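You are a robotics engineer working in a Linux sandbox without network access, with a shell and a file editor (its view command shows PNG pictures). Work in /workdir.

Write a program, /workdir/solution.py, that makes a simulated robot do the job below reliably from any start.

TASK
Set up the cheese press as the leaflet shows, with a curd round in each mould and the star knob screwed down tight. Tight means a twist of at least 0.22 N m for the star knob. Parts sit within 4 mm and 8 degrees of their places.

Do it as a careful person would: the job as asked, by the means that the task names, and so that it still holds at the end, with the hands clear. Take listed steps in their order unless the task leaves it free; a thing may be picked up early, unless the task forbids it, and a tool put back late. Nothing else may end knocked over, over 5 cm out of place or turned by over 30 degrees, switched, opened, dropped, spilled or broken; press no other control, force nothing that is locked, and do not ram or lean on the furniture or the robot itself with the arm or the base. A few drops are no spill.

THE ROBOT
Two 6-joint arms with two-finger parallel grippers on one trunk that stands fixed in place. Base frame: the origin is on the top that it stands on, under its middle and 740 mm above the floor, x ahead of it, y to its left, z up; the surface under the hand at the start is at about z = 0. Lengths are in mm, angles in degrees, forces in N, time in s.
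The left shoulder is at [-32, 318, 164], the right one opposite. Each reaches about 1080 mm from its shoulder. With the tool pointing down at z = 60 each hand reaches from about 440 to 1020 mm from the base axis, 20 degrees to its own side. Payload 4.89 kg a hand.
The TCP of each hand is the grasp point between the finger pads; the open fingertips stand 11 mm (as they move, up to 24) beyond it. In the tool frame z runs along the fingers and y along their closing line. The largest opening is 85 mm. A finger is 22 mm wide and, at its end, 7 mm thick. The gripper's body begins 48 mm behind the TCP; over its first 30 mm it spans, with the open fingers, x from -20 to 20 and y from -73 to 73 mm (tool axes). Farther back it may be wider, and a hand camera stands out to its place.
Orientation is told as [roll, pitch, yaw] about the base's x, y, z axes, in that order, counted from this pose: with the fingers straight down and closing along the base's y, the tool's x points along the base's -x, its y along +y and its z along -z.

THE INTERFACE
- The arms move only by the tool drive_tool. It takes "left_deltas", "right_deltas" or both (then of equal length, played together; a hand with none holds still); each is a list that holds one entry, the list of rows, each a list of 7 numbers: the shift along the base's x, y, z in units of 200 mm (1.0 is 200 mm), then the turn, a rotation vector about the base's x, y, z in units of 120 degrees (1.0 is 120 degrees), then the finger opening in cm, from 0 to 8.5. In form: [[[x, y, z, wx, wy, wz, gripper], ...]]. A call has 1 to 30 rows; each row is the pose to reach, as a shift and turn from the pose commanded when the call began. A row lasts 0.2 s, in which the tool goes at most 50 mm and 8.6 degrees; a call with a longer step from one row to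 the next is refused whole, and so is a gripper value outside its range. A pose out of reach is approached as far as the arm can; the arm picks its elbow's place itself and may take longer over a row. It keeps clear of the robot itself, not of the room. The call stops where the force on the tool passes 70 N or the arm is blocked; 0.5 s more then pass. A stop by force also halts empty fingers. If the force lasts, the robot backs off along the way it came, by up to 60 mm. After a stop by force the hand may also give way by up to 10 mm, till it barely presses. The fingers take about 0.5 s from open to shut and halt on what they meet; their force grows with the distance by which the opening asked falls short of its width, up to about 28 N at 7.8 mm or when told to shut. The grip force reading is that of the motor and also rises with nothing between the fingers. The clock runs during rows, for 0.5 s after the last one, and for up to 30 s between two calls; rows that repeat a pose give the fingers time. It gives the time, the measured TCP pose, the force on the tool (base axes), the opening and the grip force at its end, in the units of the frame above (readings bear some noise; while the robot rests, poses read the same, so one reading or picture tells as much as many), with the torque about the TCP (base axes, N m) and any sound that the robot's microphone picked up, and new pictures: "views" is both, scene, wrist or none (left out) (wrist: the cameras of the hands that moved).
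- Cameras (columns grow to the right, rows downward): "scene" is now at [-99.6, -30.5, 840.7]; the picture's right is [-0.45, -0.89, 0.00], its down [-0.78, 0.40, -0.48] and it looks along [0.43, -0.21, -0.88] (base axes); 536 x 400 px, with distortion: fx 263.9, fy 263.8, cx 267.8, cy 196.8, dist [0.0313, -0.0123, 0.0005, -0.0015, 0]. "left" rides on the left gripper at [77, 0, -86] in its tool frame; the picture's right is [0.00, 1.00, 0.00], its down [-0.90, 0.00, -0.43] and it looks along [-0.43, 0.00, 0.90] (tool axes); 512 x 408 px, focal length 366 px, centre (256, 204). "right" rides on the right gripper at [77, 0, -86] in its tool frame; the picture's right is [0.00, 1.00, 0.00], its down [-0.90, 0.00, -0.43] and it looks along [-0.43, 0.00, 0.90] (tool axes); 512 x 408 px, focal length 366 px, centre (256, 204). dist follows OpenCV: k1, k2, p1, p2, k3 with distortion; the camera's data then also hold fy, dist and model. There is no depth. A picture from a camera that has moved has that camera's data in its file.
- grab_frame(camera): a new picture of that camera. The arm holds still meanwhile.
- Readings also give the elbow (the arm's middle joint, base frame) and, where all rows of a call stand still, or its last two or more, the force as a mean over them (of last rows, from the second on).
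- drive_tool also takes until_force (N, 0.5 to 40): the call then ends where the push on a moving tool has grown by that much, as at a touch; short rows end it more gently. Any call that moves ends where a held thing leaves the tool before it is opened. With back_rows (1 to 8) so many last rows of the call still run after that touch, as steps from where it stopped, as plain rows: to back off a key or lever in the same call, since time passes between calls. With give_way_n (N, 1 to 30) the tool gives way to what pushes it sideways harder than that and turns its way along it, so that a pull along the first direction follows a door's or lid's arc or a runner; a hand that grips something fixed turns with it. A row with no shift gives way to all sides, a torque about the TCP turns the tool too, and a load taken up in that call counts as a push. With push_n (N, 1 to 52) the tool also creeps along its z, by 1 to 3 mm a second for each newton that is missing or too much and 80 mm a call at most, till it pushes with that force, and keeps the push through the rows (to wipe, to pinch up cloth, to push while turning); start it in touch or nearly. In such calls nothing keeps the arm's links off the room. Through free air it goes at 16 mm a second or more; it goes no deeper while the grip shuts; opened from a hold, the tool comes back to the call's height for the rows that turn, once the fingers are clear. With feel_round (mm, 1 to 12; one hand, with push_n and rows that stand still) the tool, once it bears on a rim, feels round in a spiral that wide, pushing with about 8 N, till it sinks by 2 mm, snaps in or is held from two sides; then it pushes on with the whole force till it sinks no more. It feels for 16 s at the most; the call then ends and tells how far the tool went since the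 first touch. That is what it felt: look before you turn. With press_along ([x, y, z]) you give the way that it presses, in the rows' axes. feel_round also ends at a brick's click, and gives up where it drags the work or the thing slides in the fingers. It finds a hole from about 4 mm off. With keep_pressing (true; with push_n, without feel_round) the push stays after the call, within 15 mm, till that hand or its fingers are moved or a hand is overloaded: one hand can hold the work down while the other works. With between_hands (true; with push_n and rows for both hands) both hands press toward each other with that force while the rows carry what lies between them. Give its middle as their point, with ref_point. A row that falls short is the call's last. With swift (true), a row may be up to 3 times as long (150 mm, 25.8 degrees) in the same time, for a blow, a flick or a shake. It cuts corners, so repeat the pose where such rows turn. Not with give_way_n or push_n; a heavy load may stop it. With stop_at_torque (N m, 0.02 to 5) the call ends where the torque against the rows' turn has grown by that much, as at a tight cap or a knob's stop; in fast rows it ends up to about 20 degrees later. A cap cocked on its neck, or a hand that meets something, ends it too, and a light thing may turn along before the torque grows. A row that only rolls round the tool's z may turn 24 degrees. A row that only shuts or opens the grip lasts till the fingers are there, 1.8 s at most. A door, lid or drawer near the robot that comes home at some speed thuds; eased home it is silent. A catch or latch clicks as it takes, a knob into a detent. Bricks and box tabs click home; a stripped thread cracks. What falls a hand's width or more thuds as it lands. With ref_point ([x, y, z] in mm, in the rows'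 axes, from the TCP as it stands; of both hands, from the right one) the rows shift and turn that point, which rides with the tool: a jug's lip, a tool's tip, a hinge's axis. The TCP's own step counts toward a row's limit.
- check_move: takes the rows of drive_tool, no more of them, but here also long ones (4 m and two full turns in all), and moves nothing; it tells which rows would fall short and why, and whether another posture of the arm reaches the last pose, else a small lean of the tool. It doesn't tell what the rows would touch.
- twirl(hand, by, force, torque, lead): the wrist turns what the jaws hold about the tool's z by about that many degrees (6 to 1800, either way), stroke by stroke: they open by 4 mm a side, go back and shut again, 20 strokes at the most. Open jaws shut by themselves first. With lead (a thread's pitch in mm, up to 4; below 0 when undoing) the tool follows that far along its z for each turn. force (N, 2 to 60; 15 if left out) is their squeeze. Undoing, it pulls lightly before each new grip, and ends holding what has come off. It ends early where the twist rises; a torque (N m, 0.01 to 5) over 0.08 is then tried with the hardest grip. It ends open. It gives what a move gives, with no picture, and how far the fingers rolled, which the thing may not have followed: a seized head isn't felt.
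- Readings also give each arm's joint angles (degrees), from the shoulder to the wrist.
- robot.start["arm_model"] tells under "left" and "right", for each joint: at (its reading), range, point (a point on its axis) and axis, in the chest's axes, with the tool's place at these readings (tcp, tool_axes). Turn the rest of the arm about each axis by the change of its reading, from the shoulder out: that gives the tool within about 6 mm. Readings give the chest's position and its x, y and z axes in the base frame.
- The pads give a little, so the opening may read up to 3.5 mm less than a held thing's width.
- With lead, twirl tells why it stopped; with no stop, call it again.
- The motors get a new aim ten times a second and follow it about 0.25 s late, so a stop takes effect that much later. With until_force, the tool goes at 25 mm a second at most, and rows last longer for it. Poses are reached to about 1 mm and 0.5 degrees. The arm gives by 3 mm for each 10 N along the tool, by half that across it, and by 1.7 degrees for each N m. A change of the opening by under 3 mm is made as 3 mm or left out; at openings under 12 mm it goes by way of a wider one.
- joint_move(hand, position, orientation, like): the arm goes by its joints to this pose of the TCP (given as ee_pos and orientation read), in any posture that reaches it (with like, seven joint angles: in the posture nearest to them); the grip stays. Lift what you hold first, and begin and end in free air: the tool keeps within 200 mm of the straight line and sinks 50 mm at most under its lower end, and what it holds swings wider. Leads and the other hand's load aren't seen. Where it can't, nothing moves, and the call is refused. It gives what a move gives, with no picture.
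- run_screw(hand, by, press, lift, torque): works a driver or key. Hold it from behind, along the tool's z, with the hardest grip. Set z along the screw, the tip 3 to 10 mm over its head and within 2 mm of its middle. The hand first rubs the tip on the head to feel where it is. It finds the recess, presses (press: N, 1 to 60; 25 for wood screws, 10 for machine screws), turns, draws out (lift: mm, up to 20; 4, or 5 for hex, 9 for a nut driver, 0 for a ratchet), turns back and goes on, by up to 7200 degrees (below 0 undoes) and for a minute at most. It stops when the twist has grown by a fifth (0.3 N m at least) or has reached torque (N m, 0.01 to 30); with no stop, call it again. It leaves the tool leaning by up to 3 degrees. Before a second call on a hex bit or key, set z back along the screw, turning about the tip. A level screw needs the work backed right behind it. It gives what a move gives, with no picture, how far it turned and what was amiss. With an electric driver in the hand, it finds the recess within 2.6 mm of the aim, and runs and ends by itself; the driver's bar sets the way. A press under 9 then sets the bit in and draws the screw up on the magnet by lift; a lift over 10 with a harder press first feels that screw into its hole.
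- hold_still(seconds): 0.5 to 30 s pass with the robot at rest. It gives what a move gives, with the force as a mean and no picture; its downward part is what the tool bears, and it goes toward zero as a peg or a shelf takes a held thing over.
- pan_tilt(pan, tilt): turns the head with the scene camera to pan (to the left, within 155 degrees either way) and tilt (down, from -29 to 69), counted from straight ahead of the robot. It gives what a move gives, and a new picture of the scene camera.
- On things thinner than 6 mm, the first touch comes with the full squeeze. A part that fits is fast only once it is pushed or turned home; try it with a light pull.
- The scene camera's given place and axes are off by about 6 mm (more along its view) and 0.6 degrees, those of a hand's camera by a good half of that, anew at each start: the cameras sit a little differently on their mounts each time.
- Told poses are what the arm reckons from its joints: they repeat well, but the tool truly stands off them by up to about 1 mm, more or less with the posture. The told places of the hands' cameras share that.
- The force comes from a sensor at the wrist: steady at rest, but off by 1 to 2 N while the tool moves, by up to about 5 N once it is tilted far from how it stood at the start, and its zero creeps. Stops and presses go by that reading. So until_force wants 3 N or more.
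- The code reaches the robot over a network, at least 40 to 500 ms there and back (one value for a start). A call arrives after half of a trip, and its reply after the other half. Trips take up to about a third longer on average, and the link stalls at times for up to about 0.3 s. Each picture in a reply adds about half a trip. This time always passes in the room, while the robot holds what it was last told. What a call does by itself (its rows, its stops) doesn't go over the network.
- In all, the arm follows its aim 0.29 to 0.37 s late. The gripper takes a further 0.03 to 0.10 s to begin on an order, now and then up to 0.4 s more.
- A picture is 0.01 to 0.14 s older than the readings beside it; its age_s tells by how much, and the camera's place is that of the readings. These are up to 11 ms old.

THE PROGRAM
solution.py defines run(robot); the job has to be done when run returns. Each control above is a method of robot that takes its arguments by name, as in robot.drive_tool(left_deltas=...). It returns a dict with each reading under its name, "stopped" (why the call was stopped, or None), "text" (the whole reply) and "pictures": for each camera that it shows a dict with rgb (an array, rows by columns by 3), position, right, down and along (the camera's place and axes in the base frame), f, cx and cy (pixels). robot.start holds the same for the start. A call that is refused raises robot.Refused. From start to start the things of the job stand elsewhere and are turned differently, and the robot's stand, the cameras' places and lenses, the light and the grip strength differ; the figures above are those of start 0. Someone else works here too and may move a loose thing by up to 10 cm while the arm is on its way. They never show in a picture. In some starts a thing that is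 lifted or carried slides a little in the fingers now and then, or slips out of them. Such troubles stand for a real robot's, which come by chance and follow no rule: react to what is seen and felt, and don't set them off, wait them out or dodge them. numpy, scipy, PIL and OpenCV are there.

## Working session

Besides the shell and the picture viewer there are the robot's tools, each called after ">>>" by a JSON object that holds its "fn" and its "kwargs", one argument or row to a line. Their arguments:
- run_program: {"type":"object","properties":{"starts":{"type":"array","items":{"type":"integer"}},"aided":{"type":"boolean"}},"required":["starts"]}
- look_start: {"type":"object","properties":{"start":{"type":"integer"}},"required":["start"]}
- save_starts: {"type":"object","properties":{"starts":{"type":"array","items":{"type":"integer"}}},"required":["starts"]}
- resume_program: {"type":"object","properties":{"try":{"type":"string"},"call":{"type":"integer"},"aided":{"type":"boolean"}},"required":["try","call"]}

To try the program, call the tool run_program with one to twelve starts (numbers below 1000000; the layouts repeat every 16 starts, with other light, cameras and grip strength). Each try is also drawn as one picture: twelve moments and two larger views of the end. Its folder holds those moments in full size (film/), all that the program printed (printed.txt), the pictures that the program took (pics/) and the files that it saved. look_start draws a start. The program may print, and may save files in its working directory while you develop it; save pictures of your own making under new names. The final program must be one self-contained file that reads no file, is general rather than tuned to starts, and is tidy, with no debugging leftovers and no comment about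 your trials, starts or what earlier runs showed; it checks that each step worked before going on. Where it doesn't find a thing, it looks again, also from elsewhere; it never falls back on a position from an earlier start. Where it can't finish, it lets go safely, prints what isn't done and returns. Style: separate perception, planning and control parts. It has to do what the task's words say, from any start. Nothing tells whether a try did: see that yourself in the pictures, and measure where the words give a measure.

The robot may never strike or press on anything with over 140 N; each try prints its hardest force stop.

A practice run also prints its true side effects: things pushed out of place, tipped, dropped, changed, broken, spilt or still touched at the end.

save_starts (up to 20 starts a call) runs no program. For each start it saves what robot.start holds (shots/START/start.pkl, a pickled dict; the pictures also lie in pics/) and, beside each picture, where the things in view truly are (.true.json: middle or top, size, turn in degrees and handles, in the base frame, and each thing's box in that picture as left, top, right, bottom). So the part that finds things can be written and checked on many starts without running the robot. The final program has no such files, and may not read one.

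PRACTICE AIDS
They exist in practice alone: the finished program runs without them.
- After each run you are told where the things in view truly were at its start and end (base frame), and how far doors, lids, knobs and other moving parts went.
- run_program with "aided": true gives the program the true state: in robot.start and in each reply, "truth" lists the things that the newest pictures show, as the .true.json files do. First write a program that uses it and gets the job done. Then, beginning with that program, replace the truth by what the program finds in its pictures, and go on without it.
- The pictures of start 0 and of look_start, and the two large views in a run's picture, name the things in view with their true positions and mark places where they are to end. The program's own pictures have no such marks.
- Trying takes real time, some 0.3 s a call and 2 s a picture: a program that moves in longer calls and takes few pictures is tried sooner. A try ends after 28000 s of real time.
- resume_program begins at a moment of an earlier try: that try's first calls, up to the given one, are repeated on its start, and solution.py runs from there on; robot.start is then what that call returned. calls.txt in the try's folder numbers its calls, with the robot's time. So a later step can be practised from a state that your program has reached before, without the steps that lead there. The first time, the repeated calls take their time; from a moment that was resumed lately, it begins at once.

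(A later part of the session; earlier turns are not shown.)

```bash
cd /workdir/dev/src; cat 12_fit.py 14_search.py
```

```text
# =============================================================================
# PERCEPTION: fitting the things' edges to pictures
# =============================================================================

def fixed_edges(slabs, spacing):
    """Points and tangents along the rims of slabs, without the stretches that lie in another slab."""
    points, tangents = [], []
    for slab in slabs:
        rims = [(*outline(slab, spacing), slab[6], -0.3), (*outline(slab, spacing), slab[5], 0.3)]
        if slab[7]:
            ring, outward = outline(disc(slab[7], 0, 0, *slab[:2]), spacing / 2)
            rims.append((ring, -outward, slab[6], -0.3))
        for ring, outward, z, inward in rims:
            bare = ~inside(at_height(ring + 0.4 * outward, z + inward), slabs)
            bare &= ~inside(at_height(ring - 0.4 * outward, z - inward), slabs)
            points.append(at_height(ring, z)[bare])
            tangents.append(at_height(outward[:, ::-1] * (-1, 1), 0.0)[bare])
    return np.vstack(points), np.vstack(tangents)


def inside(points, slabs):
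    """Which points lie in the material of slabs; a bore goes through all slabs at its height."""
    bored = np.linalg.norm(points[:, None, :2] - slabs[:, :2], axis=-1) < slabs[:, 7]
    bored &= (points[:, 2:] > slabs[:, 5]) & (points[:, 2:] < slabs[:, 6])
    return (slab_distance(points, slabs) < 0) & ~bored.any(axis=1)


def silhouettes(slabs, eye, spacing):
    """Points up both sides of the round slabs, as seen from an eye."""
    points = [np.zeros((0, 3))]
    for x, y, _, _, radius, bottom, top, _ in slabs[slabs[:, 4] > 0]:
        distance, bearing = np.hypot(eye[0] - x, eye[1] - y), np.arctan2(eye[1] - y, eye[0] - x)
        if distance > 1.3 * radius:
            for angle in bearing + np.array([-1, 1]) * np.arccos(radius / distance):
                points.append(lattice([x + radius * np.cos(angle)], [y + radius * np.sin(angle)],
                                      np.arange(bottom + 1.5, top - 1.4, spacing)))
    points = np.vstack(points)
    return points, np.tile(UP, (len(points), 1))


EDGES = {kind: fixed_edges(slabs, EDGE_SPACING[kind]) for kind, slabs in SHAPES.items() if kind != "leaflet"}


def visible_edges(view, thing, others=()):
    """The points and tangents, in the thing's own frame, of its edges that a view should show."""
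    eye, slabs = view.pose[:3, 3], SHAPES[thing.kind]
    sides = silhouettes(slabs, moved(inverse(thing.pose), eye), EDGE_SPACING[thing.kind])
    points, tangents = (np.vstack(pair) for pair in zip(EDGES[thing.kind], sides))
    placed = moved(thing.pose, points)
    seen = view.shows(placed) & ~hidden(eye, placed, thing.pose, slabs, -0.15)
    for other in others:
        if other is not thing:
            flat = thing.pose[2, 3] > other.pose[2, 3] + 1.5
            seen[seen] = ~hidden(eye, placed[seen] + 0.5 * UP, other.pose, SHAPES[other.kind], 0.0 if flat else 1.0)
    return points[seen], tangents[seen]


def image_normals(view, points, tangents):
    """The pixels of edge points, and the directions across the edges in the picture."""
    pixels = view.pixels(points)
    along = view.pixels(points + 0.1 * tangents) - pixels
    return pixels, unit(along[..., ::-1] * (1, -1) + 1e-9)


def edge_offsets(view, pixels, normals, reach):
    """How far along each normal the picture's nearest clear edge lies, and how much it can be trusted."""
    steps = np.arange(-reach - 1.5, reach + 1.6, 0.5)
    lines = pixels[:, None] + steps[:, None] * normals[:, None]
    sideways = normals[:, None, ::-1] * (1, -1)
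    profiles = np.mean([sample(view.rgb, lines + aside * sideways) for aside in (-1.2, 0, 1.2)], axis=0)
    level = profiles.mean(axis=(1, 2))[:, None] + 25
    slopes = np.linalg.norm(profiles[:, 2:] - profiles[:, :-2], axis=-1) / level
    before, here, after = slopes[:, :-2], slopes[:, 1:-1], slopes[:, 2:]
    places = steps[2:-2] + 0.25 * (before - after) / np.minimum(before - 2 * here + after, -1e-6)
    trust = np.where((here >= before) & (here > after), here ** 2 / (here ** 2 + 0.05 ** 2), 0.0)
    best = np.argmax(trust * np.sqrt(here) * np.exp(-2 * (places.clip(-99, 99) / reach) ** 2), axis=1)
    rows = np.arange(len(pixels))
    return places[rows, best].clip(-reach - 1, reach + 1), trust[rows, best]


def nudge(change):
    return shift(*change[:3]) @ turn(*change[3:])


def edge_equations(view, thing, edges, reach):
    """Weighted offsets of a thing's edges in a view, and how they answer to nudges of the thing and of the camera."""
    points, tangents = edges
    pixels, normals = image_normals(view, moved(thing.pose, points), tangents @ thing.pose[:3, :3].T)
    offsets, trust = edge_offsets(view, pixels, normals, reach)
    to_camera = inverse(view.pose) @ thing.pose
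    local = moved(to_camera, points)
    pull = view.lens.focal / local[:, 2:] * np.column_stack([normals, -dot(normals, local[:, :2]) / local[:, 2]])
    own = pull @ to_camera[:3, :3]
    by_thing = np.hstack([own, np.radians(np.cross(points, own))])
    by_camera = -np.hstack([pull, np.radians(np.cross(local, pull))])
    weights = trust / (1 + (offsets / (0.25 * reach + 0.1)) ** 2) * INDEPENDENT_EDGES / (len(points) + 40) / 0.5 ** 2
    root = np.sqrt(weights)[:, None]
    return offsets * root[:, 0], by_thing * root, by_camera * root, trust * (np.abs(offsets) < 1.3)


INDEPENDENT_EDGES = 40.0


def fit(things, spreads, views, others=(), reaches=(5, 3, 3, 2, 2, 2), mount_spread=None):
    """Moves things until their edges lie on those in the views, and with a mount spread the camera on its hand too.

    Spreads tell how far each of a pose's three shifts and three turns may be off.
    Gives, per thing, the share of its edges that was found.
    """
    stiffness = 1 / np.concatenate([*spreads, np.full(6, 1e-4) if mount_spread is None else mount_spread]) ** 2
    change, starts, mount = np.zeros(len(stiffness)), [thing.pose for thing in things], views[0].mount
    for count, reach in enumerate(reaches):
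        if count % 3 == 0:
            edges = [[visible_edges(view, thing, others) for view in views] for thing in things]
        matrix, vector, found = np.diag(stiffness), -stiffness * change, [[np.zeros(0)] for _ in things]
        for index, thing in enumerate(things):
            columns = np.r_[6 * index:6 * index + 6, len(change) - 6:len(change)]
            for view, seen in zip(views, edges[index]):
                if len(seen[0]) >= 8:
                    offsets, *slopes, hits = edge_equations(view, thing, seen, reach)
                    slopes = np.hstack(slopes)
                    matrix[np.ix_(columns, columns)] += slopes.T @ slopes
                    vector[columns] += slopes.T @ offsets
                    found[index].append(hits)
        change += np.linalg.solve(matrix, vector)
        for thing, start, own in zip(things, starts, change.reshape(-1, 6)):
            thing.pose = start @ nudge(own)
        if mount_spread is not None:
            for view in views:
                view.mount = mount @ nudge(change[-6:])
    return [np.concatenate(hits).sum() / (len(np.concatenate(hits)) + 8) for hits in found]
# =============================================================================
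# PERCEPTION: searching pictures for the things
# =============================================================================

WOOD, PALE = ((0.41, -0.2, -0.1), (0.17, 0.2, 0.8)), ((0.2, 0.11, 0.25), (0.11, 0.11, 0.8))
COLOURS = {  # the usual log colour, counted from the table's, and how far it may be off
    "leaflet": PALE, "base": PALE, "board": PALE, "mould": ((0.18, 0.09, 0.1), (0.11, 0.11, 0.9)),
    "pan": ((0.18, 0.14, 0.0), (0.11, 0.12, 1.5)), "spring": ((0.15, 0.12, -0.2), (0.12, 0.12, 1.5)),
    "slate": ((0.16, 0.18, -0.7), (0.11, 0.13, 0.55)), "knob": ((0.18, 0.15, -0.9), (0.11, 0.13, 0.55)),
    "curd": ((0.22, 0.02, 0.45), (0.11, 0.1, 0.55)), "washer": ((0.4, -0.7, 0.0), (0.25, 0.45, 1.5)),
    "bar": WOOD, "follower": WOOD}
SEARCH_STEPS = {"leaflet": (12.0, 3.0), "base": (6.0, 3.0), "pan": (5.0, 4.0), "board": (5.0, 4.0),
                "slate": (5.0, 4.0), "bar": (4.0, 4.0), "knob": (2.5, 15.0), "spring": (2.5, 15.0),
                "washer": (2.5, 360.0)}
SYMMETRY = {"leaflet": 360.0, "knob": 60.0, **dict.fromkeys(("base", "pan", "board", "slate", "bar"), 180.0)}
SUPPORTS = ("slate", "board")


def colour_likeness(colours, kind):
    off = (colours - np.float32(COLOURS[kind][0])) / np.float32(COLOURS[kind][1])
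    return 1 / (1 + dot(off, off) ** 3)


def thinned(points, count):
    return points[np.linspace(0, len(points) - 1, min(count, len(points))).astype(int)]


def sketch(kind):
    """Edge points and tangents that show from most places above a thing, and points within its body."""
    if kind == "leaflet":
        corners = np.array([LEAFLET_FOOT, LEAFLET_RIDGE, LEAFLET_RIDGE * (-1, 1, 1), LEAFLET_FOOT * (-1, 1, 1)])
        sides = np.roll(corners, -1, axis=0) - corners
        points = np.vstack([corners + share * sides for share in np.linspace(0.04, 0.96, 14)])
        middle = corners.mean(axis=0)
        body = np.vstack([middle + share * (points[::3] - middle) for share in (0.4, 0.92)])
        return points, np.tile(unit(sides), (14, 1)), body
    if kind == "spring":
        points, tangents = map(np.vstack, zip(*(fixed_edges(np.array([disc(radius, z, 29)]), 6.0)
                                                for radius, z in ((9.9, 2), (7.2, 20), (9.9, 11)))))
        return points, tangents, thinned(SKINS[kind] * (0.7, 0.7, 1), 29)
    points, tangents = EDGES[kind]
    shown = (points[:, 2] > 2) & ~hidden(1e4 * UP, points + 0.2 * UP, np.eye(4), SHAPES[kind], -0.3)
    body = SKINS[kind] * (0.85, 0.85, 1)
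    return thinned(points[shown], 60), thinned(tangents[shown], 60), thinned(body[body[:, 2] < 60], 29)


SKETCHES = {kind: sketch(kind) for kind in SHAPES}


def resting_poses(kind):
    """The ways in which a thing may rest with its middle over the origin."""
    step = SEARCH_STEPS.get(kind, (3.0, 360.0))[1]
    poses = [turn(z=yaw) for yaw in np.arange(0.0, SYMMETRY.get(kind, 1.0), step)]
    if kind == "spring":
        radius, length = SHAPES[kind][0, [4, 6]]
        poses += [standing(0, 0, radius, yaw) @ turn(y=90) @ shift(z=-length / 2) for yaw in np.arange(0, 180, step)]
    return np.array(poses)


def clear_sight(view, known):
    """An image that is one where neither the robot nor a known thing is in the way of the table."""
    (ground, clear), eye = view.ground, view.pose[:3, 3]
    clear = clear.copy()
    for thing in known:
        if thing.kind not in SUPPORTS:
            near = clear & behind_capsules(eye, ground, [np.array([part]) for part in thing.capsule()])
            clear[near] = ~hidden(eye, ground[near], thing.pose, SHAPES[thing.kind], 3.0)
    return cv2.resize(clear.astype(np.float32), tuple(view.lens.size))


def evidence(view, kind, spacing, known):
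    """An image of the edges' doubled directions, the likeness to a kind's colour, and the clear sight."""
    scale = float(view.lens.focal / view.pose[2, 3])

    def blurred(image, millimetres):
        return cv2.GaussianBlur(image, (0, 0), millimetres * scale)

    rgb = blurred(view.rgb, 0.45 * spacing)
    across, down = (cv2.Sobel(rgb, -1, *order, scale=0.45 * spacing * scale / 8) for order in ((1, 0), (0, 1)))
    wide, high, slant = dot(across, across), dot(down, down), dot(across, down)
    strength = wide + high + (0.04 * (rgb[..., 1] + 25)) ** 2
    likeness, clear = colour_likeness(view.colours, kind), clear_sight(view, known)
    if kind == "spring":  # a small patch where slopes of brightness cancel each other, as they do across wires
        slopes = np.dstack(np.gradient(blurred(view.colours[..., 2], 0.3))) * scale * clear[..., None]
        mean = blurred(slopes, 3.5)
        wiry = blurred(np.sqrt(dot(slopes, slopes)), 3.5) - np.sqrt(dot(mean, mean))
        wiry = cv2.morphologyEx(wiry ** 2 / (wiry ** 2 + 0.04 ** 2), cv2.MORPH_OPEN,
                                cv2.getStructuringElement(cv2.MORPH_ELLIPSE, (2 * round(7 * scale) + 1,) * 2))
        likeness = (2 * wiry - 3 * blurred(wiry, 25.0)).clip(0) * (0.5 + 0.5 * blurred(likeness, 3.0))
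    return cv2.merge([clear * (wide - high) / strength, clear * 2 * slant / strength, clear * likeness, clear])


def ratings(view, kind, spacing, spots, rests, known):
    """The spots in a picture and, per spot and resting pose, how well the thing fits and how much of it is in sight."""
    points, tangents, body = SKETCHES[kind]
    framed = np.flatnonzero((np.abs(view.pixels(spots) - view.lens.centre) < view.lens.centre + 20).all(axis=1))
    spots, (scores, sights) = spots[framed], np.zeros((2, len(framed), len(rests)), np.float32)
    if not len(framed):
        return framed, scores, sights
    image = evidence(view, kind, spacing, known)

    def averaged(rows, offsets):
        return sample(image, view.pixels(spots[rows] + offsets[:, None])).mean(axis=0).T[2:]

    core = thinned(body, 9) * (*np.full(2, 0.8 * body[:, 1].max() / body[:, 0].max()), 1)
    colour, sight = averaged(slice(None), core)
    sights[:], hopeful = sight[:, None], np.flatnonzero((sight > 0.4) & (colour > 0.45 * sight))
    for index, rest in enumerate(rests):
        colour, sight = averaged(hopeful, moved(rest, body))
        rows, colour = hopeful[colour > 0.5 * sight], (colour / (sight + 0.03))[colour > 0.5 * sight]
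        pixels, normals = image_normals(view, spots[rows] + moved(rest, points)[:, None], tangents[:, None] @ rest[:3, :3].T)
        values, (across, down) = sample(image, pixels), np.moveaxis(normals, -1, 0)
        agreement = values[..., 0] * (across ** 2 - down ** 2) + 2 * values[..., 1] * across * down
        sights[rows, index] = values[..., 3].mean(axis=0)
        scores[rows, index] = colour * agreement.mean(axis=0) / (sights[rows, index] + 0.1)
    return framed, scores, sights


def resting_spots(cells, kind, known):
    """The cells, raised onto what they lie over, where the known things leave room for a thing's middle."""
    spots, free = at_height(cells, 0.0), np.ones(len(cells), bool)
    for thing in known:
        local, slabs = moved(inverse(thing.pose), at_height(cells, 0.0)), SHAPES[thing.kind]
        if thing.kind in SUPPORTS and kind not in SUPPORTS:
            spots[slab_distance(local + UP, slabs[:1]) < 0, 2] = slabs[0, 6]
            slabs = slabs[1:]
        if len(slabs):
            free &= slab_distance(at_height(local[:, :2], slabs[0, 5] + 1), slabs) > 0.6 * SKINS[kind][:, 1].max()
    return spots[free]


def search(kind, views, region, known, count=1):
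    """The likeliest places of a kind of thing, best first, as pairs of a score and a thing.

    The region gives, for a spacing, the cells to try.
    """
    spacing = SEARCH_STEPS.get(kind, (3.0,))[0]
    spots, rests = resting_spots(region(spacing), kind, known), resting_poses(kind)
    scores, sights = np.zeros((2, len(views), len(spots), len(rests)), np.float16)
    promise, found = np.zeros(scores.shape[1:], np.float32), []
    for index, view in enumerate(views):
        rows, score, sight = ratings(view, kind, spacing, spots, rests, known)
        scores[index, rows], sights[index, rows] = score, sight
        promise[rows] = np.maximum(promise[rows], score * np.sqrt(sight))
    while promise.size and promise.max() > 0.05 and len(found) < count + 6:
        spot, rest = np.unravel_index(promise.argmax(), promise.shape)
        distances = np.linalg.norm(spots - spots[spot], axis=1)
        alike = np.linalg.norm(turn_between(rests, rests[rest]), axis=1)
        alike = np.abs(wrapped(alike, SYMMETRY.get(kind, 180.0))) < 3 + SEARCH_STEPS.get(kind, (0, 0))[1]
        weights = sights[:, spot, rest].astype(float) ** 2
        agreed = weights @ scores[:, distances < 8 + spacing][..., alike].max(axis=(1, 2)) / (weights.sum() + 0.1)
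        found.append((agreed, Thing(kind, shift(*spots[spot]) @ rests[rest])))
        promise[distances < min(40, 1.5 * SKINS[kind][:, 1].max())] = 0
    return sorted(found, key=lambda pair: -pair[0])
```

```bash
cd /workdir/dev/src; cat 16_stock.py
```

```text
# =============================================================================
# PERCEPTION: taking stock of the table and keeping track of things
# =============================================================================

INVENTORY = {  # how many there are and the least score to believe in one; large things come first
    "leaflet": (1, 0.3), "base": (1, 0.35), "pan": (1, 0.3), "board": (1, 0.3), "slate": (1, 0.28), "bar": (1, 0.35),
    "mould": (2, 0.35), "follower": (2, 0.25), "curd": (2, 0.25), "knob": (1, 0.19), "washer": (1, 0.25),
    "spring": (1, 0.12)}
MOUNT_SPREAD = np.array([4.0, 4.0, 4.0, 0.5, 0.5, 0.5])
COARSE_TO_FINE = (12, 9, 7, 5, 4, 3, 2, 2, 2)
GOOD_SHARE, SURE_SHARE = 0.45, 0.7
CLUTTER_HEIGHT = 120.0


class TableMap:
    """A grid over the table that tells where the views show it bare and where they show something on it."""
    PITCH = 10.0

    def __init__(self, room, views):
        steps = np.arange(-1300.0, 1301.0, self.PITCH)
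        self.cells = at_height(np.dstack(np.meshgrid(steps, steps)), 0.0)
        self.on_table = room.within_edges(self.cells).min(axis=-1) > 10
        self.views, self.shown = views, [self.where(view.shows) for view in views]
        self.bare = np.any([ndimage.binary_erosion(shown & self.where(view.bare), np.ones((3, 3)))
                            for view, shown in zip(views, self.shown)], axis=0)
        self.busy = np.any(self.shown, axis=0) & ~self.bare

    def where(self, test, among=None):
        result = (self.on_table if among is None else among).copy()
        result[result] = test(self.cells[result])
        return result

    def busy_region(self, spacing):
        busy = self.cells[self.busy][:, :2]
        cells = lattice(*(np.arange(low, high, spacing) for low, high in zip(busy.min(axis=0), busy.max(axis=0))))
        return cells[np.isfinite(cKDTree(busy).query(cells, distance_upper_bound=0.8 * self.PITCH)[0])]

    def open_cells(self):
        """A coarse choice of the cells that lie well within bare stretches."""
        return self.cells[::3, ::3][ndimage.binary_erosion(self.bare, iterations=4)[::3, ::3]][:, :2]

    def clutter(self, things):
        """Heaps of points round whatever stands there that is none of the things. Wide ones are taken to be tall."""
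        strange = np.zeros_like(self.busy)
        for view, shown in zip(self.views, self.shown):
            left = shown & self.busy
            for thing in things:
                left &= ~self.where(lambda cells: hidden(view.pose[:3, 3], cells, thing.pose, SHAPES[thing.kind], 12.0), left)
            strange |= left
        labels, count = ndimage.label(ndimage.binary_opening(strange, np.ones((4, 4))))
        heaps = []
        for label in range(1, count + 1):
            patch = self.cells[labels == label][:, :2]
            height = np.clip(1.3 * np.ptp(patch, axis=0).max(), CLUTTER_HEIGHT, LEAFLET_RIDGE[2])
            heaps.append(np.vstack([at_height(patch, z) for z in np.linspace(15, height, 7)]))
        return heaps


def is_lying(thing):
    return tilt_of(thing.pose) > 45


def resting_spread(thing, others):
    """How far a thing at rest may be from its pose. Across the edge of another thing it may lean."""
    if is_lying(thing):
        return np.array([0.4, 4.0, 4.0, 6.0, 0.05, 0.01])
    step = 0.0
    for other in others if thing.kind in STEPS else ():
        if other is not thing and other.kind != "leaflet":
            foot = SHAPES[other.kind][0]
            gaps = plan_distance(moved(inverse(other.pose), thing.points()), foot)
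            if gaps.min() < (1 if other.kind in SUPPORTS else -1) and gaps.max() > 0:
                step = max(step, 6.0, min(other.pose[2, 3] + foot[6], 24.0))
    return np.array([4.0, 4.0, max(0.4, step / 3), *[max(0.05, step)] * 2, 4.0 * (thing.kind in SYMMETRY) + 0.01])


def propped_up(thing, others, eye):
    """A thing as it would lie on the low things under it or near by, and seem at the same place from an eye."""
    pose, points = standing(*thing.pose[:2, 3], 0.0, yaw_of(thing.pose)), SKINS[thing.kind]
    sole = points[points[:, 2] < 1.5] * (1, 1, 0)
    heights = np.zeros(len(sole))
    for other in others:
        for slab in SHAPES[other.kind] if other.kind != "leaflet" else ():
            top = other.pose[2, 3] + slab[6]
            if top < 60:
                under = plan_distance(moved(inverse(other.pose) @ pose, sole), slab) < 3
                heights[under] = np.maximum(heights[under], top)
    slope_x, slope_y, z = linprog(UP, -(sole + UP), -heights, bounds=(None, None)).x
    propped = Thing(thing.kind, pose @ shift(z=z) @ turn(*np.degrees(np.arctan([slope_y, -slope_x]))))
    sight = (eye - thing.middle) / (eye - thing.middle)[2]
    return Thing(thing.kind, shift(*(thing.middle - propped.middle + sight * (propped.middle - thing.middle)[2])) @ propped.pose)


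def settle(thing, views, others):
    """Fits a thing at rest to views, without letting it sink into the table. Gives the share of its edges found."""
    spread = resting_spread(thing, others)
    share = fit([thing], [spread], views, others, COARSE_TO_FINE)[0]
    if spread[2] > 1:
        thing.pose = shift(z=max(0.0, -thing.points()[:, 2].min())) @ thing.pose
        share = fit([thing], [np.minimum(spread, (4, 4, 0.6, 2, 2, 4))], views, others, COARSE_TO_FINE[3:])[0]
    return share


def calibrate(views, things):
    """Fits the things and one camera's place on its hand together. Gives that place."""
    sharp = [thing for thing in things if thing.kind not in ("leaflet", "spring") and not is_lying(thing)]
    if sharp:
        fit(sharp, [resting_spread(thing, things) for thing in sharp], views, things, COARSE_TO_FINE, MOUNT_SPREAD)
    return views[0].mount


def take_stock(room, views, overviews=()):
    """Adds to the room the things that it lacks and that the views show."""
    table = TableMap(room, views)
    for kind, (count, least) in INVENTORY.items():
        lacking = count - len(room.all(kind))
        if lacking > 0:
            found = search(kind, [*views, *(overviews if kind == "leaflet" else ())], table.busy_region, room.things, lacking)
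            for score, thing in found[:lacking]:
                if score > least:
                    room.add(thing)
    return table


def square_round(point, half):
    return lambda spacing: lattice(*[np.arange(-half, half + 0.1, spacing)] * 2) + point[:2]


def locate(thing, views, things, reach=130.0):
    """Fits a thing to the views, at its last place or else at likely ones near it. Tells whether it was found."""
    others = [other for other in things if other is not thing]

    def fitted(guess, bonus=0.0):
        share = settle(guess, views, others)
        return share + bonus, share, guess

    def best():
        return max(results, key=lambda result: result[0])

    results, eye = [fitted(Thing(thing.kind, thing.pose))], np.mean([view.pose[:3, 3] for view in views], axis=0)
    if best()[1] < SURE_SHARE or is_lying(thing):
        found = search(thing.kind, views, square_round(thing.middle, reach), others)[:3]
        results += [fitted(guess, score / 2) for score, guess in found if score > INVENTORY[thing.kind][1]]
    for _ in range(2):
        merit, share, guess = best()
        if share < SURE_SHARE + 0.08 and thing.kind in STEPS and not is_lying(guess):
            propped = propped_up(guess, others, eye)
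            if np.abs(propped.points() - guess.points()).max() > 2:
                results.append(fitted(propped, merit - share - 0.03))
    _, share, guess = best()
    note("locate", thing.kind, [np.round(result[:2], 2).tolist() for result in results])
    if share > GOOD_SHARE:
        thing.pose = nearest_twin(guess, thing.pose)
    return share > GOOD_SHARE


def is_still_there(thing, view, things):
    """Whether a close view shows a thing at its pose."""
    probe, others = Thing(thing.kind, thing.pose), [other for other in things if other is not thing]
    share = fit([probe], [resting_spread(probe, others)], [view], others, (8, 6, 4, 3, 3, 3))[0]
    note("down", round(share, 2), (probe.middle - thing.middle))
    return share > 0.35 and np.linalg.norm(probe.middle - thing.middle) < 5


def colour_share(thing, view, others):
    """How much of a thing's top has the right colour in a view."""
    points = moved(thing.pose, np.vstack([top_face(slab, 2.0, 2.0) for slab in SHAPES[thing.kind]]) + 0.3 * UP)
    seen = view.shows(points)
    for other in [thing, *others]:
        seen &= ~hidden(view.pose[:3, 3], points, other.pose, SHAPES[other.kind])
    return colour_likeness(sample(view.colours, view.pixels(points[seen])), thing.kind).sum() / (seen.sum() + 10)


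def seated_part(kind, seat, views, things):
    """The part that the views show on a seat, or None. Within a mould, edges are unsure and the colour decides."""
    parts = [Thing(kind, seat @ turn(z=yaw)) for yaw in (range(0, 60, 10) if kind == "knob" else (0,))]
    shares = [fit([part], [upright_spread(kind, 2.0, 0.7, 0.5)], views, things, COARSE_TO_FINE[2:])[0] for part in parts]
    part, share = parts[np.argmax(shares)], max(shares)
    note("placed", len(views), round(share, 2), (part.pose - seat)[:3, 3], turn_between(seat, part.pose), [round(float(colour_share(part, view, things)), 2) for view in views])
    if kind in ("curd", "follower"):
        present = share > 0.35 and max(colour_share(part, view, things) for view in views) > 0.5
    else:
        present = share > 0.55
    if not present or np.linalg.norm((part.pose - seat)[:3, 3]) > 4.5:
        return None
    return Thing(kind, standing(*part.pose[:2, 3], seat[2, 3], yaw_of(part.pose)))


def nearest_twin(thing, pose):
    """Of the poses in which a thing looks the same, the one that is turned least from a given pose."""
    if is_lying(thing):
        return thing.pose
    yaw = yaw_of(inverse(thing.pose) @ pose)
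    return thing.pose @ turn(z=yaw - (wrapped(yaw, SYMMETRY[thing.kind]) if thing.kind in SYMMETRY else 0))


def upright_spread(kind, aside, along, lean):
    """How far a thing may be off: across its axis, along it, and in its lean and its turn."""
    return np.array([aside, aside, along, lean, lean, 2.0 * (kind in SYMMETRY) + 0.01])


def place_in_hand(load, view):
    """Fits a held thing to its hand's view. Gives the share of its edges found, and its pose in tool axes.

    It is taken to have slid only where that fits clearly better.
    """
    squashed = view.tool @ np.diag([1, (view.opening + 0.5) / 48 if load.kind == "curd" else 1, 1, 1])

    def fitted(guess, along, lean, handicap):
        thing = Thing(load.kind, squashed @ guess)
        share = fit([thing], [upright_spread(load.kind, 2.0, along, lean)], [view], (), COARSE_TO_FINE)[0]
        return share - handicap, inverse(squashed) @ thing.pose

    results = [fitted(load.pose, 0.1, 0.1, 0.0), fitted(load.pose, 2.5, 3.0, 0.2 if load.kind == "spring" else 0.1)]
    if max(share for share, _ in results) < 0.55:
        pinch = shift(z=finger_reach(view.opening) - 6)
        results += [fitted(pinch @ turn(y=swing) @ inverse(pinch) @ load.pose @ shift(z=-sunk), 2.5, 3.0, 0.15)
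                    for sunk, swing in lattice([0, 5, 10], [0, -8, 8, -18, 18])[1:]]
    share, pose = max(results, key=lambda result: result[0])
    note("held", [round(float(r[0]), 2) for r in results[:2]], len(results), round(share, 2), (pose - load.pose)[:3, 3], turn_between(load.pose, pose), view.opening)
    return share, pose
```

```bash
cd /workdir/dev/src; cat 20_kin.py 25_room.py 27_survey.py
```

```text
# =============================================================================
# PLANNING: arm kinematics and clearances
# =============================================================================

FOOT = {"left": np.array([60.0, 420.0, 164.0]), "right": np.array([60.0, -420.0, 164.0])}
SIDE = {"left": -1.0, "right": 1.0}
UPPER_ARM, FOREARM, WRIST_ASIDE, WRIST_AHEAD, WRIST_TO_TCP = 425.0, 392.0, 134.0, 100.0, 242.1
JOINT_LOW = np.array([-167.0, -92.0, 8.0, -63.0, 15.0, -172.0])
JOINT_HIGH = np.array([167.0, 109.0, 162.5, 270.0, 165.0, 172.0])


def arm_skeleton(hand, joints):
    """Joint centres, link directions and the tool pose for rows of six joint angles."""
    q = np.radians(np.atleast_2d(joints))
    side = SIDE[hand]
    cos, sin = np.cos(q[:, :1] * side), np.sin(q[:, :1] * side)
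    ahead = np.hstack([cos, sin, 0 * cos])
    aside = side * np.hstack([-sin, cos, 0 * cos])
    lean, bend = q[:, 1:2], q[:, 1:2] + q[:, 2:3]
    pitch = bend - q[:, 3:4]
    elbow = FOOT[hand] + UPPER_ARM * (ahead * np.sin(lean) + UP * np.cos(lean))
    wrist = elbow + FOREARM * (ahead * np.sin(bend) + UP * np.cos(bend))
    out = ahead * np.cos(pitch) - UP * np.sin(pitch)
    back = ahead * np.sin(pitch) + UP * np.cos(pitch)
    z = aside * np.cos(q[:, 4:5]) - back * np.sin(q[:, 4:5])
    roll = side * q[:, 5:6]
    x = -out * np.cos(roll) - np.cross(z, out) * np.sin(roll)
    knuckle = wrist + WRIST_ASIDE * aside + WRIST_AHEAD * out
    tool = np.tile(np.eye(4), (len(q), 1, 1))
    tool[:, :3, :] = np.stack([x, np.cross(z, x), z, knuckle + WRIST_TO_TCP * z], axis=-1)
    return SimpleNamespace(aside=aside, elbow=elbow, wrist=wrist, out=out, knuckle=knuckle, tool=tool)


def tool_poses(hand, joints):
    return arm_skeleton(hand, joints).tool


def joint_angles(hand, tools):
    """Elbow-up joint angles for tool poses; rows of NaN where a pose is out of reach."""
    tools = np.reshape(tools, (-1, 4, 4))
    side = SIDE[hand]
    x, z = tools[:, :3, 0], tools[:, :3, 2]
    knuckle = tools[:, :3, 3] - WRIST_TO_TCP * z - FOOT[hand]
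    with np.errstate(invalid="ignore", divide="ignore"):
        heading = np.arctan2(knuckle[:, 1], knuckle[:, 0])
        heading -= side * np.arcsin(WRIST_ASIDE / np.hypot(knuckle[:, 0], knuckle[:, 1]))
        ahead = np.stack([np.cos(heading), np.sin(heading), 0 * heading], axis=1)
        aside = side * np.cross(UP, ahead)
        swing = np.arccos(np.clip(dot(z, aside), -1, 1))
        pitch = np.arctan2(-dot(z, ahead), -z[:, 2])
        out = ahead * np.cos(pitch)[:, None] - UP * np.sin(pitch)[:, None]
        wrist = knuckle - WRIST_AHEAD * out
        reach, height = dot(wrist, ahead), wrist[:, 2]
        elbow = np.arccos((reach ** 2 + height ** 2 - UPPER_ARM ** 2 - FOREARM ** 2) / (2 * UPPER_ARM * FOREARM))
        lean = np.arctan2(reach, height) - np.arctan2(FOREARM * np.sin(elbow), UPPER_ARM + FOREARM * np.cos(elbow))
        roll = np.arctan2(-dot(x, np.cross(z, out)), -dot(x, out))
        q = np.degrees(np.stack([side * heading, lean, elbow, lean + elbow - pitch, swing, side * roll], axis=1))
        q[:, 0] = wrapped(q[:, 0])
        q[~within_limits(q, 0.0)] = np.nan
    return q


def within_limits(joints, spare=3.0):
    return ((joints >= JOINT_LOW + spare) & (joints <= JOINT_HIGH - spare)).all(axis=-1)


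def arm_capsules(hand, joints, opening=WIDE_OPEN, load=None):
    """Both ends and the radii of capsules round an arm: seven for its links, then those of its hand and load."""
    s = arm_skeleton(hand, joints)
    foot = np.broadcast_to(FOOT[hand], s.elbow.shape)
    links = [(foot - 140 * UP, foot + 20 * UP, 66),
             (foot + 38 * s.aside, foot + 158 * s.aside, 61),
             (foot + 138 * s.aside, s.elbow + 138 * s.aside, 52),
             (s.elbow + 27 * s.aside, s.elbow + 150 * s.aside, 58),
             (s.elbow + 7 * s.aside, s.wrist + 7 * s.aside, 40),
             (s.wrist - 13 * s.aside, s.wrist + 127 * s.aside, 41),
             (s.knuckle - 110 * s.out, s.knuckle + 10 * s.out, 41)]
    half = opening / 2
    carried = [((0, 0, -262), (0, 0, -110), 42), ((0, -50, -70), (0, 50, -70), 24),
               ((0, -half - 12, -32), (0, half + 12, -32), 21), ((0, -half, 8), (0, half, 8), 16),
               ((35, 0, -116), (81, 0, -99), 21), ((-42, 0, -110), (-42, 0, -92), 22)]
    for one, other, radius in carried + ([load.capsule()] if load else []):
        links.append((moved(s.tool, np.array(one, float)), moved(s.tool, np.array(other, float)), radius))
    ones, others, radii = zip(*links)
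    return np.stack(ones, axis=1), np.stack(others, axis=1), np.array(radii, float)


def segment_gaps(a0, a1, b0, b1):
    """Shortest distances between two sets of line segments."""
    u, v, w = a1 - a0, b1 - b0, a0 - b0
    uu, uv, vv, uw, vw = dot(u, u) + 1e-9, dot(u, v), dot(v, v) + 1e-9, dot(u, w), dot(v, w)
    s = np.clip((uv * vw - vv * uw) / (uu * vv - uv ** 2 + 1e-6), 0, 1)
    t = np.clip((uv * s + vw) / vv, 0, 1)
    s = np.clip((uv * t - uw) / uu, 0, 1)
    return np.linalg.norm(w + s[..., None] * u - t[..., None] * v, axis=-1)


def capsule_gaps(first, second):
    """Per row, the least gap between any capsule of the first set and any of the second."""
    (a0, a1, ra), (b0, b1, rb) = first, second
    gaps = segment_gaps(a0[..., :, None, :], a1[..., :, None, :], b0[..., None, :, :], b1[..., None, :, :])
    return (gaps - ra[:, None] - rb[None, :]).min(axis=(-2, -1))


def some(capsules, which):
    return capsules[0][..., which, :], capsules[1][..., which, :], capsules[2][which]


def spheres(capsules):
    """Centres and radii of spheres that fill capsules."""
    ones, others, radii = capsules
    counts = np.ceil(np.linalg.norm(ones[0] - others[0], axis=-1) / (0.8 * radii)).astype(int) + 1
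    which = np.repeat(np.arange(len(radii)), counts)
    shares = np.concatenate([np.linspace(0, 1, count) for count in counts])[:, None]
    return ones[:, which] + shares * (others - ones)[:, which], radii[which]


def body_gaps(hand, arm):
    """Per row, the least gap of an arm's capsules to each other and to the other arm's foot."""
    other_foot = some(arm_capsules(OTHER[hand], np.zeros(6)), slice(0, 1))
    return np.min([capsule_gaps(some(arm, slice(6, None)), some(arm, slice(0, 3))),
                   capsule_gaps(some(arm, slice(8, None)), some(arm, slice(4, 5))),
                   capsule_gaps(some(arm, slice(3, None)), other_foot)], axis=0)


def arm_gaps(hand, joints, other_arm):
    """Per row of joints, the gap between that arm, less its foot, and the other arm in any of its postures."""
    ones, others, radii = some(arm_capsules(hand, joints), slice(1, None))
    return capsule_gaps((ones[:, None], others[:, None], radii), some(other_arm, slice(1, None))).min(axis=1)


HIGH_TRAVEL, LOW_TRAVEL = 290.0, 70.0


class Room:
    """What is known of the surroundings: the table's edges, the things on it and other clutter."""

    def __init__(self, edges):
        self.edges = edges
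        self.things = []
        self.clutter = [self.far_strip()]
        self.bare_cells = np.zeros((0, 2))
        self.travel_height = HIGH_TRAVEL

    def far_strip(self):
        """Points over the table's far side. Tall things are assumed there until the table has been mapped."""
        far = np.argmin(self.edges[:, 2] + np.roll(self.edges[:, 2], 2) - self.edges[:, 0])
        points = at_height(lattice(*[np.arange(-1300.0, 1301.0, 20.0)] * 2), CLUTTER_HEIGHT)
        insets = self.within_edges(points)
        return points[(insets.min(axis=1) > 0) & (insets[:, far] < 230)]

    def add(self, thing):
        """Enters a thing, in place of any clutter that it accounts for."""
        self.things.append(thing)
        self.clutter = [heap for heap in self.clutter if np.linalg.norm((heap.mean(axis=0) - thing.middle)[:2]) > 40
                        or thing.kind == "leaflet"]

    def all(self, kind):
        return [thing for thing in self.things if thing.kind == kind]

    def obstacles(self, without=()):
        points = [thing.points() for thing in self.things if thing not in without]
        return cKDTree(np.vstack([*points, *self.clutter, MAST_SKIN]))

    def within_edges(self, points):
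        return self.edges[:, 2] - points[..., :2] @ self.edges[:, :2].T

    def wall_gaps(self, points):
        """A wall is assumed at each edge of the table; behind the robot it is assumed farther out."""
        return (self.within_edges(points) + 300 * (self.edges[:, 0] < -0.3)).min(axis=-1)

    def floor(self, points):
        """The least height for free travel; beyond the table there may be furniture."""
        return np.where(self.within_edges(points).min(axis=-1) > -60, self.travel_height, HIGH_TRAVEL)


class Space:
    """Where one arm may go. Its methods give margins in mm; below zero a posture is ruled out."""

    def __init__(self, room, hand, without=(), other_joints=None):
        self.room, self.hand = room, hand
        self.obstacles = room.obstacles(without)
        self.other_arm = None if other_joints is None else arm_capsules(OTHER[hand], other_joints)

    def margins(self, arm, bulky, own_gap=22.0):
        """Margins of an arm's capsules, of which only the bulky ones are compared with things on the table."""
        centres, radii = spheres(some(arm, slice(1, None)))
        margins = [body_gaps(self.hand, arm) - own_gap, capsule_gaps(some(arm, slice(2, None)), MAST_CAPSULES) - 14,
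                   (self.room.wall_gaps(centres) - radii).min(axis=1) - 35]
        if self.other_arm is not None:
            margins.append(capsule_gaps(some(arm, slice(1, None)), self.other_arm) - 32)
        centres, radii = spheres(some(arm, bulky))
        gaps = self.obstacles.query(centres, distance_upper_bound=120.0)[0] - radii
        margins += [gaps.min(axis=1) - 10, (centres[..., 2] - radii).min(axis=1) - 15]
        return np.min(margins, axis=0).clip(None, 30)

    def travel_margins(self, joints, opening=WIDE_OPEN, load=None):
        """Margins for moving freely, well above the loose things."""
        joints = np.atleast_2d(joints)
        reachable = np.isfinite(joints).all(axis=1)
        arm = arm_capsules(self.hand, np.nan_to_num(joints), opening, load)
        ones, others, radii = some(arm, slice(4, None))
        heights = np.min([(ends[..., 2] - radii - self.room.floor(ends)).min(axis=1) for ends in (ones, others)], axis=0)
        return np.where(reachable, np.minimum(self.margins(arm, slice(1, None)), heights), -1e3)

    def way_margins(self, joints, opening, load=None):
        """Margins of straight ways, given as rows of postures, that lead from among the things up into free air."""
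        arm = arm_capsules(self.hand, np.nan_to_num(joints).reshape(-1, 6))
        margins = self.margins(arm, slice(1, 7), own_gap=16.0).reshape(len(joints), -1).min(axis=1)
        return np.minimum(margins, 30 + 2 * self.travel_margins(joints[:, -1], opening, load).clip(None, 0))

    def hand_gap(self, tools, slabs):
        """The least gap, over some poses, between the hand's true shape and what it could come down on."""
        corners = np.vstack([at_height(outline(slab, 50.0)[0], z) for slab in slabs for z in slab[5:7]])
        gap = 30.0
        for tool in tools:
            lowest = moved(tool, corners)[:, 2].min()
            near = self.obstacles.data[self.obstacles.query_ball_point(moved(tool, -85 * UP), 135.0)]
            near = moved(inverse(tool), near[near[:, 2] > lowest - 0.8])
            gap = slab_distance(near, slabs).min(initial=gap) if lowest > 0.5 else -1.0
            if gap < 0:
                break
        return gap

    def load_gap(self, tools, load):
        """The least gap, over some poses, between what the hand holds and anything else."""
        points = moved(tools[:, None], load.points())
        return min(30.0, self.obstacles.query(points, distance_upper_bound=30.0)[0].min())

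    def thing_gap(self, thing):
        """The gap between a thing and anything else but what it stands on."""
        near = self.obstacles.data[self.obstacles.query_ball_point(thing.middle, 150.0)]
        near = near[near[:, 2] > thing.points()[:, 2].min() + 2]
        return slab_distance(moved(inverse(thing.pose), near), SHAPES[thing.kind]).min(initial=30.0)

    def route(self, start, goal, opening=WIDE_OPEN, load=None, caution=0.0):
        """Postures to pass through in straight joint moves, from one posture to another, with a margin to spare."""
        ends = np.array([start, goal])
        slack = np.minimum(self.travel_margins(ends, opening, load) - caution, 0) - 1

        def free(one, other):
            joints = np.linspace(one, other, int(joint_distance(one, other) / 15) + 2)
            near_end = joint_distance(joints[:, None], ends) < 150
            return (self.travel_margins(joints, opening, load) >= caution + (near_end * slack).min(axis=1)).all()

        if free(start, goal):
            return ends
        random = np.random.default_rng()
        raised = [joint_angles(self.hand, shift(z=z) @ tool_poses(self.hand, ends)) for z in (50, 100, 170, 250)]
        for count, spread, headings in ((80, 1.0, 0), (0, 0.0, 2), (0, 0.0, 5), (150, 1.5, 3), (400, 2.5, 5)):
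            nodes = start + random.uniform(-0.1, 1.1, (count, 1)) * (goal - start)
            folds = folded(np.linspace(start[0], goal[0], headings), np.linspace(start[5], goal[5], min(headings, 3)))
            nodes = np.vstack([nodes + spread * random.normal(size=(count, 4)) @ DETOURS, folds, *raised])
            nodes = nodes[within_limits(nodes, 0.0)]
            nodes = np.vstack([ends, nodes[self.travel_margins(nodes, opening, load) > caution + 4]])
            chain = shortest_chain(nodes, free, patience=100 + 60 * headings)
            if chain is not None:
                return nodes[chain]
        raise Trouble(f"there is no free way for the {self.hand} arm")


FOLDS = ((0, 90), (-12, 100), (-22, 62), (-24, 90), (-35, 115), (-5, 40))
DETOURS = np.array([[25.0, 0, 0, 0, 0, 0], [0, 16, 0, 16, 0, 0], [0, 0, 18, 18, 0, 0], [0, 0, 0, 0, 0, 40]])


def folded(headings, rolls):
    """Postures with the hand drawn in and high, pointing down."""
    return np.reshape([[heading, lean, bend, lean + bend, 90.0, roll]
                       for heading in headings for roll in rolls for lean, bend in FOLDS], (-1, 6))


def joint_distance(one, other):
    """Roughly how far, in mm, some part of the arm goes between two postures."""
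    return np.linalg.norm((one - other) * (13.0, 13.0, 10.0, 6.0, 5.0, 3.0), axis=-1)


def shortest_chain(nodes, free, patience):
    """Indices of a short chain of free steps from the first node to the second; steps are checked on demand."""
    lengths = joint_distance(nodes[:, None], nodes) + 60
    checked = set()
    for _ in range(patience):
        before = dijkstra(lengths, indices=0, return_predecessors=True)[1]
        chain = [1]
        while chain[0] > 0:
            chain.insert(0, before[chain[0]])
        if chain[0] < 0:
            return None
        steps = [step for step in zip(chain, chain[1:]) if step not in checked]
        for one, other in steps:
            if not free(nodes[one], nodes[other]):
                lengths[one, other] = lengths[other, one] = 0
                break
            checked.add((one, other))
        else:
            return chain
    return None
class Survey:
    """Chooses high viewpoints, one after another, until the table has been seen all over."""

    def __init__(self, room, optics):
        self.room, self.optics = room, optics
        steps = np.arange(-1200.0, 1201.0, 30.0)
        cells = at_height(lattice(steps, steps), 0.0)
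        from_feet = np.min([np.linalg.norm((cells - FOOT[hand])[:, :2], axis=1) for hand in HANDS], axis=0)
        on_table = room.within_edges(cells).min(axis=1) > 20
        self.cells = cells[on_table & (from_feet > 95) & (from_feet < 950) & (np.hypot(*cells.T[:2]) > 55)]
        self.need = np.ones(len(self.cells))
        self.joints, self.shown = np.zeros((0, 6)), np.zeros((0, len(self.cells)))

    def shown_by(self, camera):
        return camera.shows(self.cells + 10 * UP, 25) & camera.shows(self.cells + 40 * UP, 15)

    def note(self, view, worth=1.0):
        """Lowers the need to see what a view has shown, and most where it shows the bare table."""
        shown = self.shown_by(view)
        bare = view.bare(self.cells[:, None] + at_height(lattice(*[np.arange(-28.0, 29.0, 7.0)] * 2), 0.0)).all(axis=1)
        self.need[shown & bare] *= 0.05
        self.need[shown] *= 1 - 0.75 * worth

    def prepare(self, hand, other_joints):
        """Lists the postures that look down from high up, and which cells each one shows."""
        spots = self.cells[(self.cells[:, :2] % 90 == 0).all(axis=1)]
        tools = np.array([shift(x, y, 335.0) @ pointing_down(yaw + 30 * (index % 2), 25.0)
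                          for index, (x, y, _) in enumerate(spots) for yaw in range(0, 360, 60)])
        joints = joint_angles(hand, tools)
        free = Space(self.room, hand, other_joints=other_joints).travel_margins(joints) > 18
        ones, others, radii = some(arm_capsules(hand, joints[free]), slice(0, 3))
        other_ones, other_others, _ = some(arm_capsules(OTHER[hand], other_joints), slice(0, 3))
        cameras = [Camera(tool @ self.optics[hand].camera_in_tool, self.optics[hand].lens, tool,
                          capsules=[(one, other, radii), (other_ones[0], other_others[0], radii)])
                   for tool, one, other in zip(tools[free], ones, others)]
        self.joints = joints[free]
        self.shown = np.reshape([self.shown_by(camera) for camera in cameras], (-1, len(self.cells)))

    def next_posture(self, now, least_gain):
        """The posture most worth a picture, if one is left."""
        gains = self.shown @ self.need
        if not (gains > least_gain).any():
            return None
        best = np.argmax(np.where(gains > least_gain, gains / (joint_distance(self.joints, now) + 1200), 0))
        self.shown[joint_distance(self.joints, self.joints[best]) < 100] = False
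        return self.joints[best]


def postures_round(space, thing):
    """Postures that look at a thing from all round, from near and far, in the order of the wrist's roll."""
    top, postures = (*thing.middle[:2], thing.points()[:, 2].max()), []
    for sector in range(6):
        tools = np.array([shift(*top) @ pointing_down(60 * sector + yaw) @ shift(-aside, 0, -height)
                          for height in ((70.0, 110.0), (150.0, 110.0))[sector % 2]
                          for aside in (35.0, 0.0, 70.0) for yaw in (0, 20, -20)])
        joints = joint_angles(space.hand, tools)
        postures += list(joints[space.travel_margins(joints) > 5][:1])
    return np.reshape(sorted(postures, key=lambda posture: posture[5]), (-1, 6))


def calibration_postures(space, things):
    """Postures round the first of the large things that can be looked at from nearly all sides."""
    best = np.zeros((0, 6))
    large = [thing for kind in INVENTORY if kind != "leaflet" for thing in things if thing.kind == kind]
    for thing in large[:5]:
        if len(best) < 5:
            best = max(best, postures_round(space, thing), key=len)
    return best


def viewing_posture(space, hover, load, guides, optics):
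    """A posture near a pose from which the tops of some things show past the load."""
    tops = np.vstack([thinned(moved(guide.pose, points[points[:, 2] > points[:, 2].max() - 13]), 20)
                      for guide in guides for points in [EDGES[guide.kind][0]]])
    offsets = lattice([0.0, -35.0, -70.0], [0.0, -30.0, 30.0, -60.0, 60.0])
    ahead = unit(hover[:3, 0] * (1, 1, 0))
    tools = np.array([shift(*(x * ahead + y * np.cross(UP, ahead))) @ hover for x, y in offsets])
    joints, merits = joint_angles(space.hand, tools), -np.linalg.norm(offsets, axis=1) / 400
    for index, tool in enumerate(tools):
        camera = Camera(tool @ optics.camera_in_tool, optics.lens, tool, GRIPS[load.kind].width)
        merits[index] += np.mean(camera.shows(tops, 30) & ~hidden(camera.pose[:3, 3], tops, tool @ load.pose, SHAPES[load.kind], 8.0))
    margins = space.travel_margins(joints, GRIPS[load.kind].width, load)
    return joints[np.argmax(merits - 10 * (margins < min(0, margins[0])))]
```

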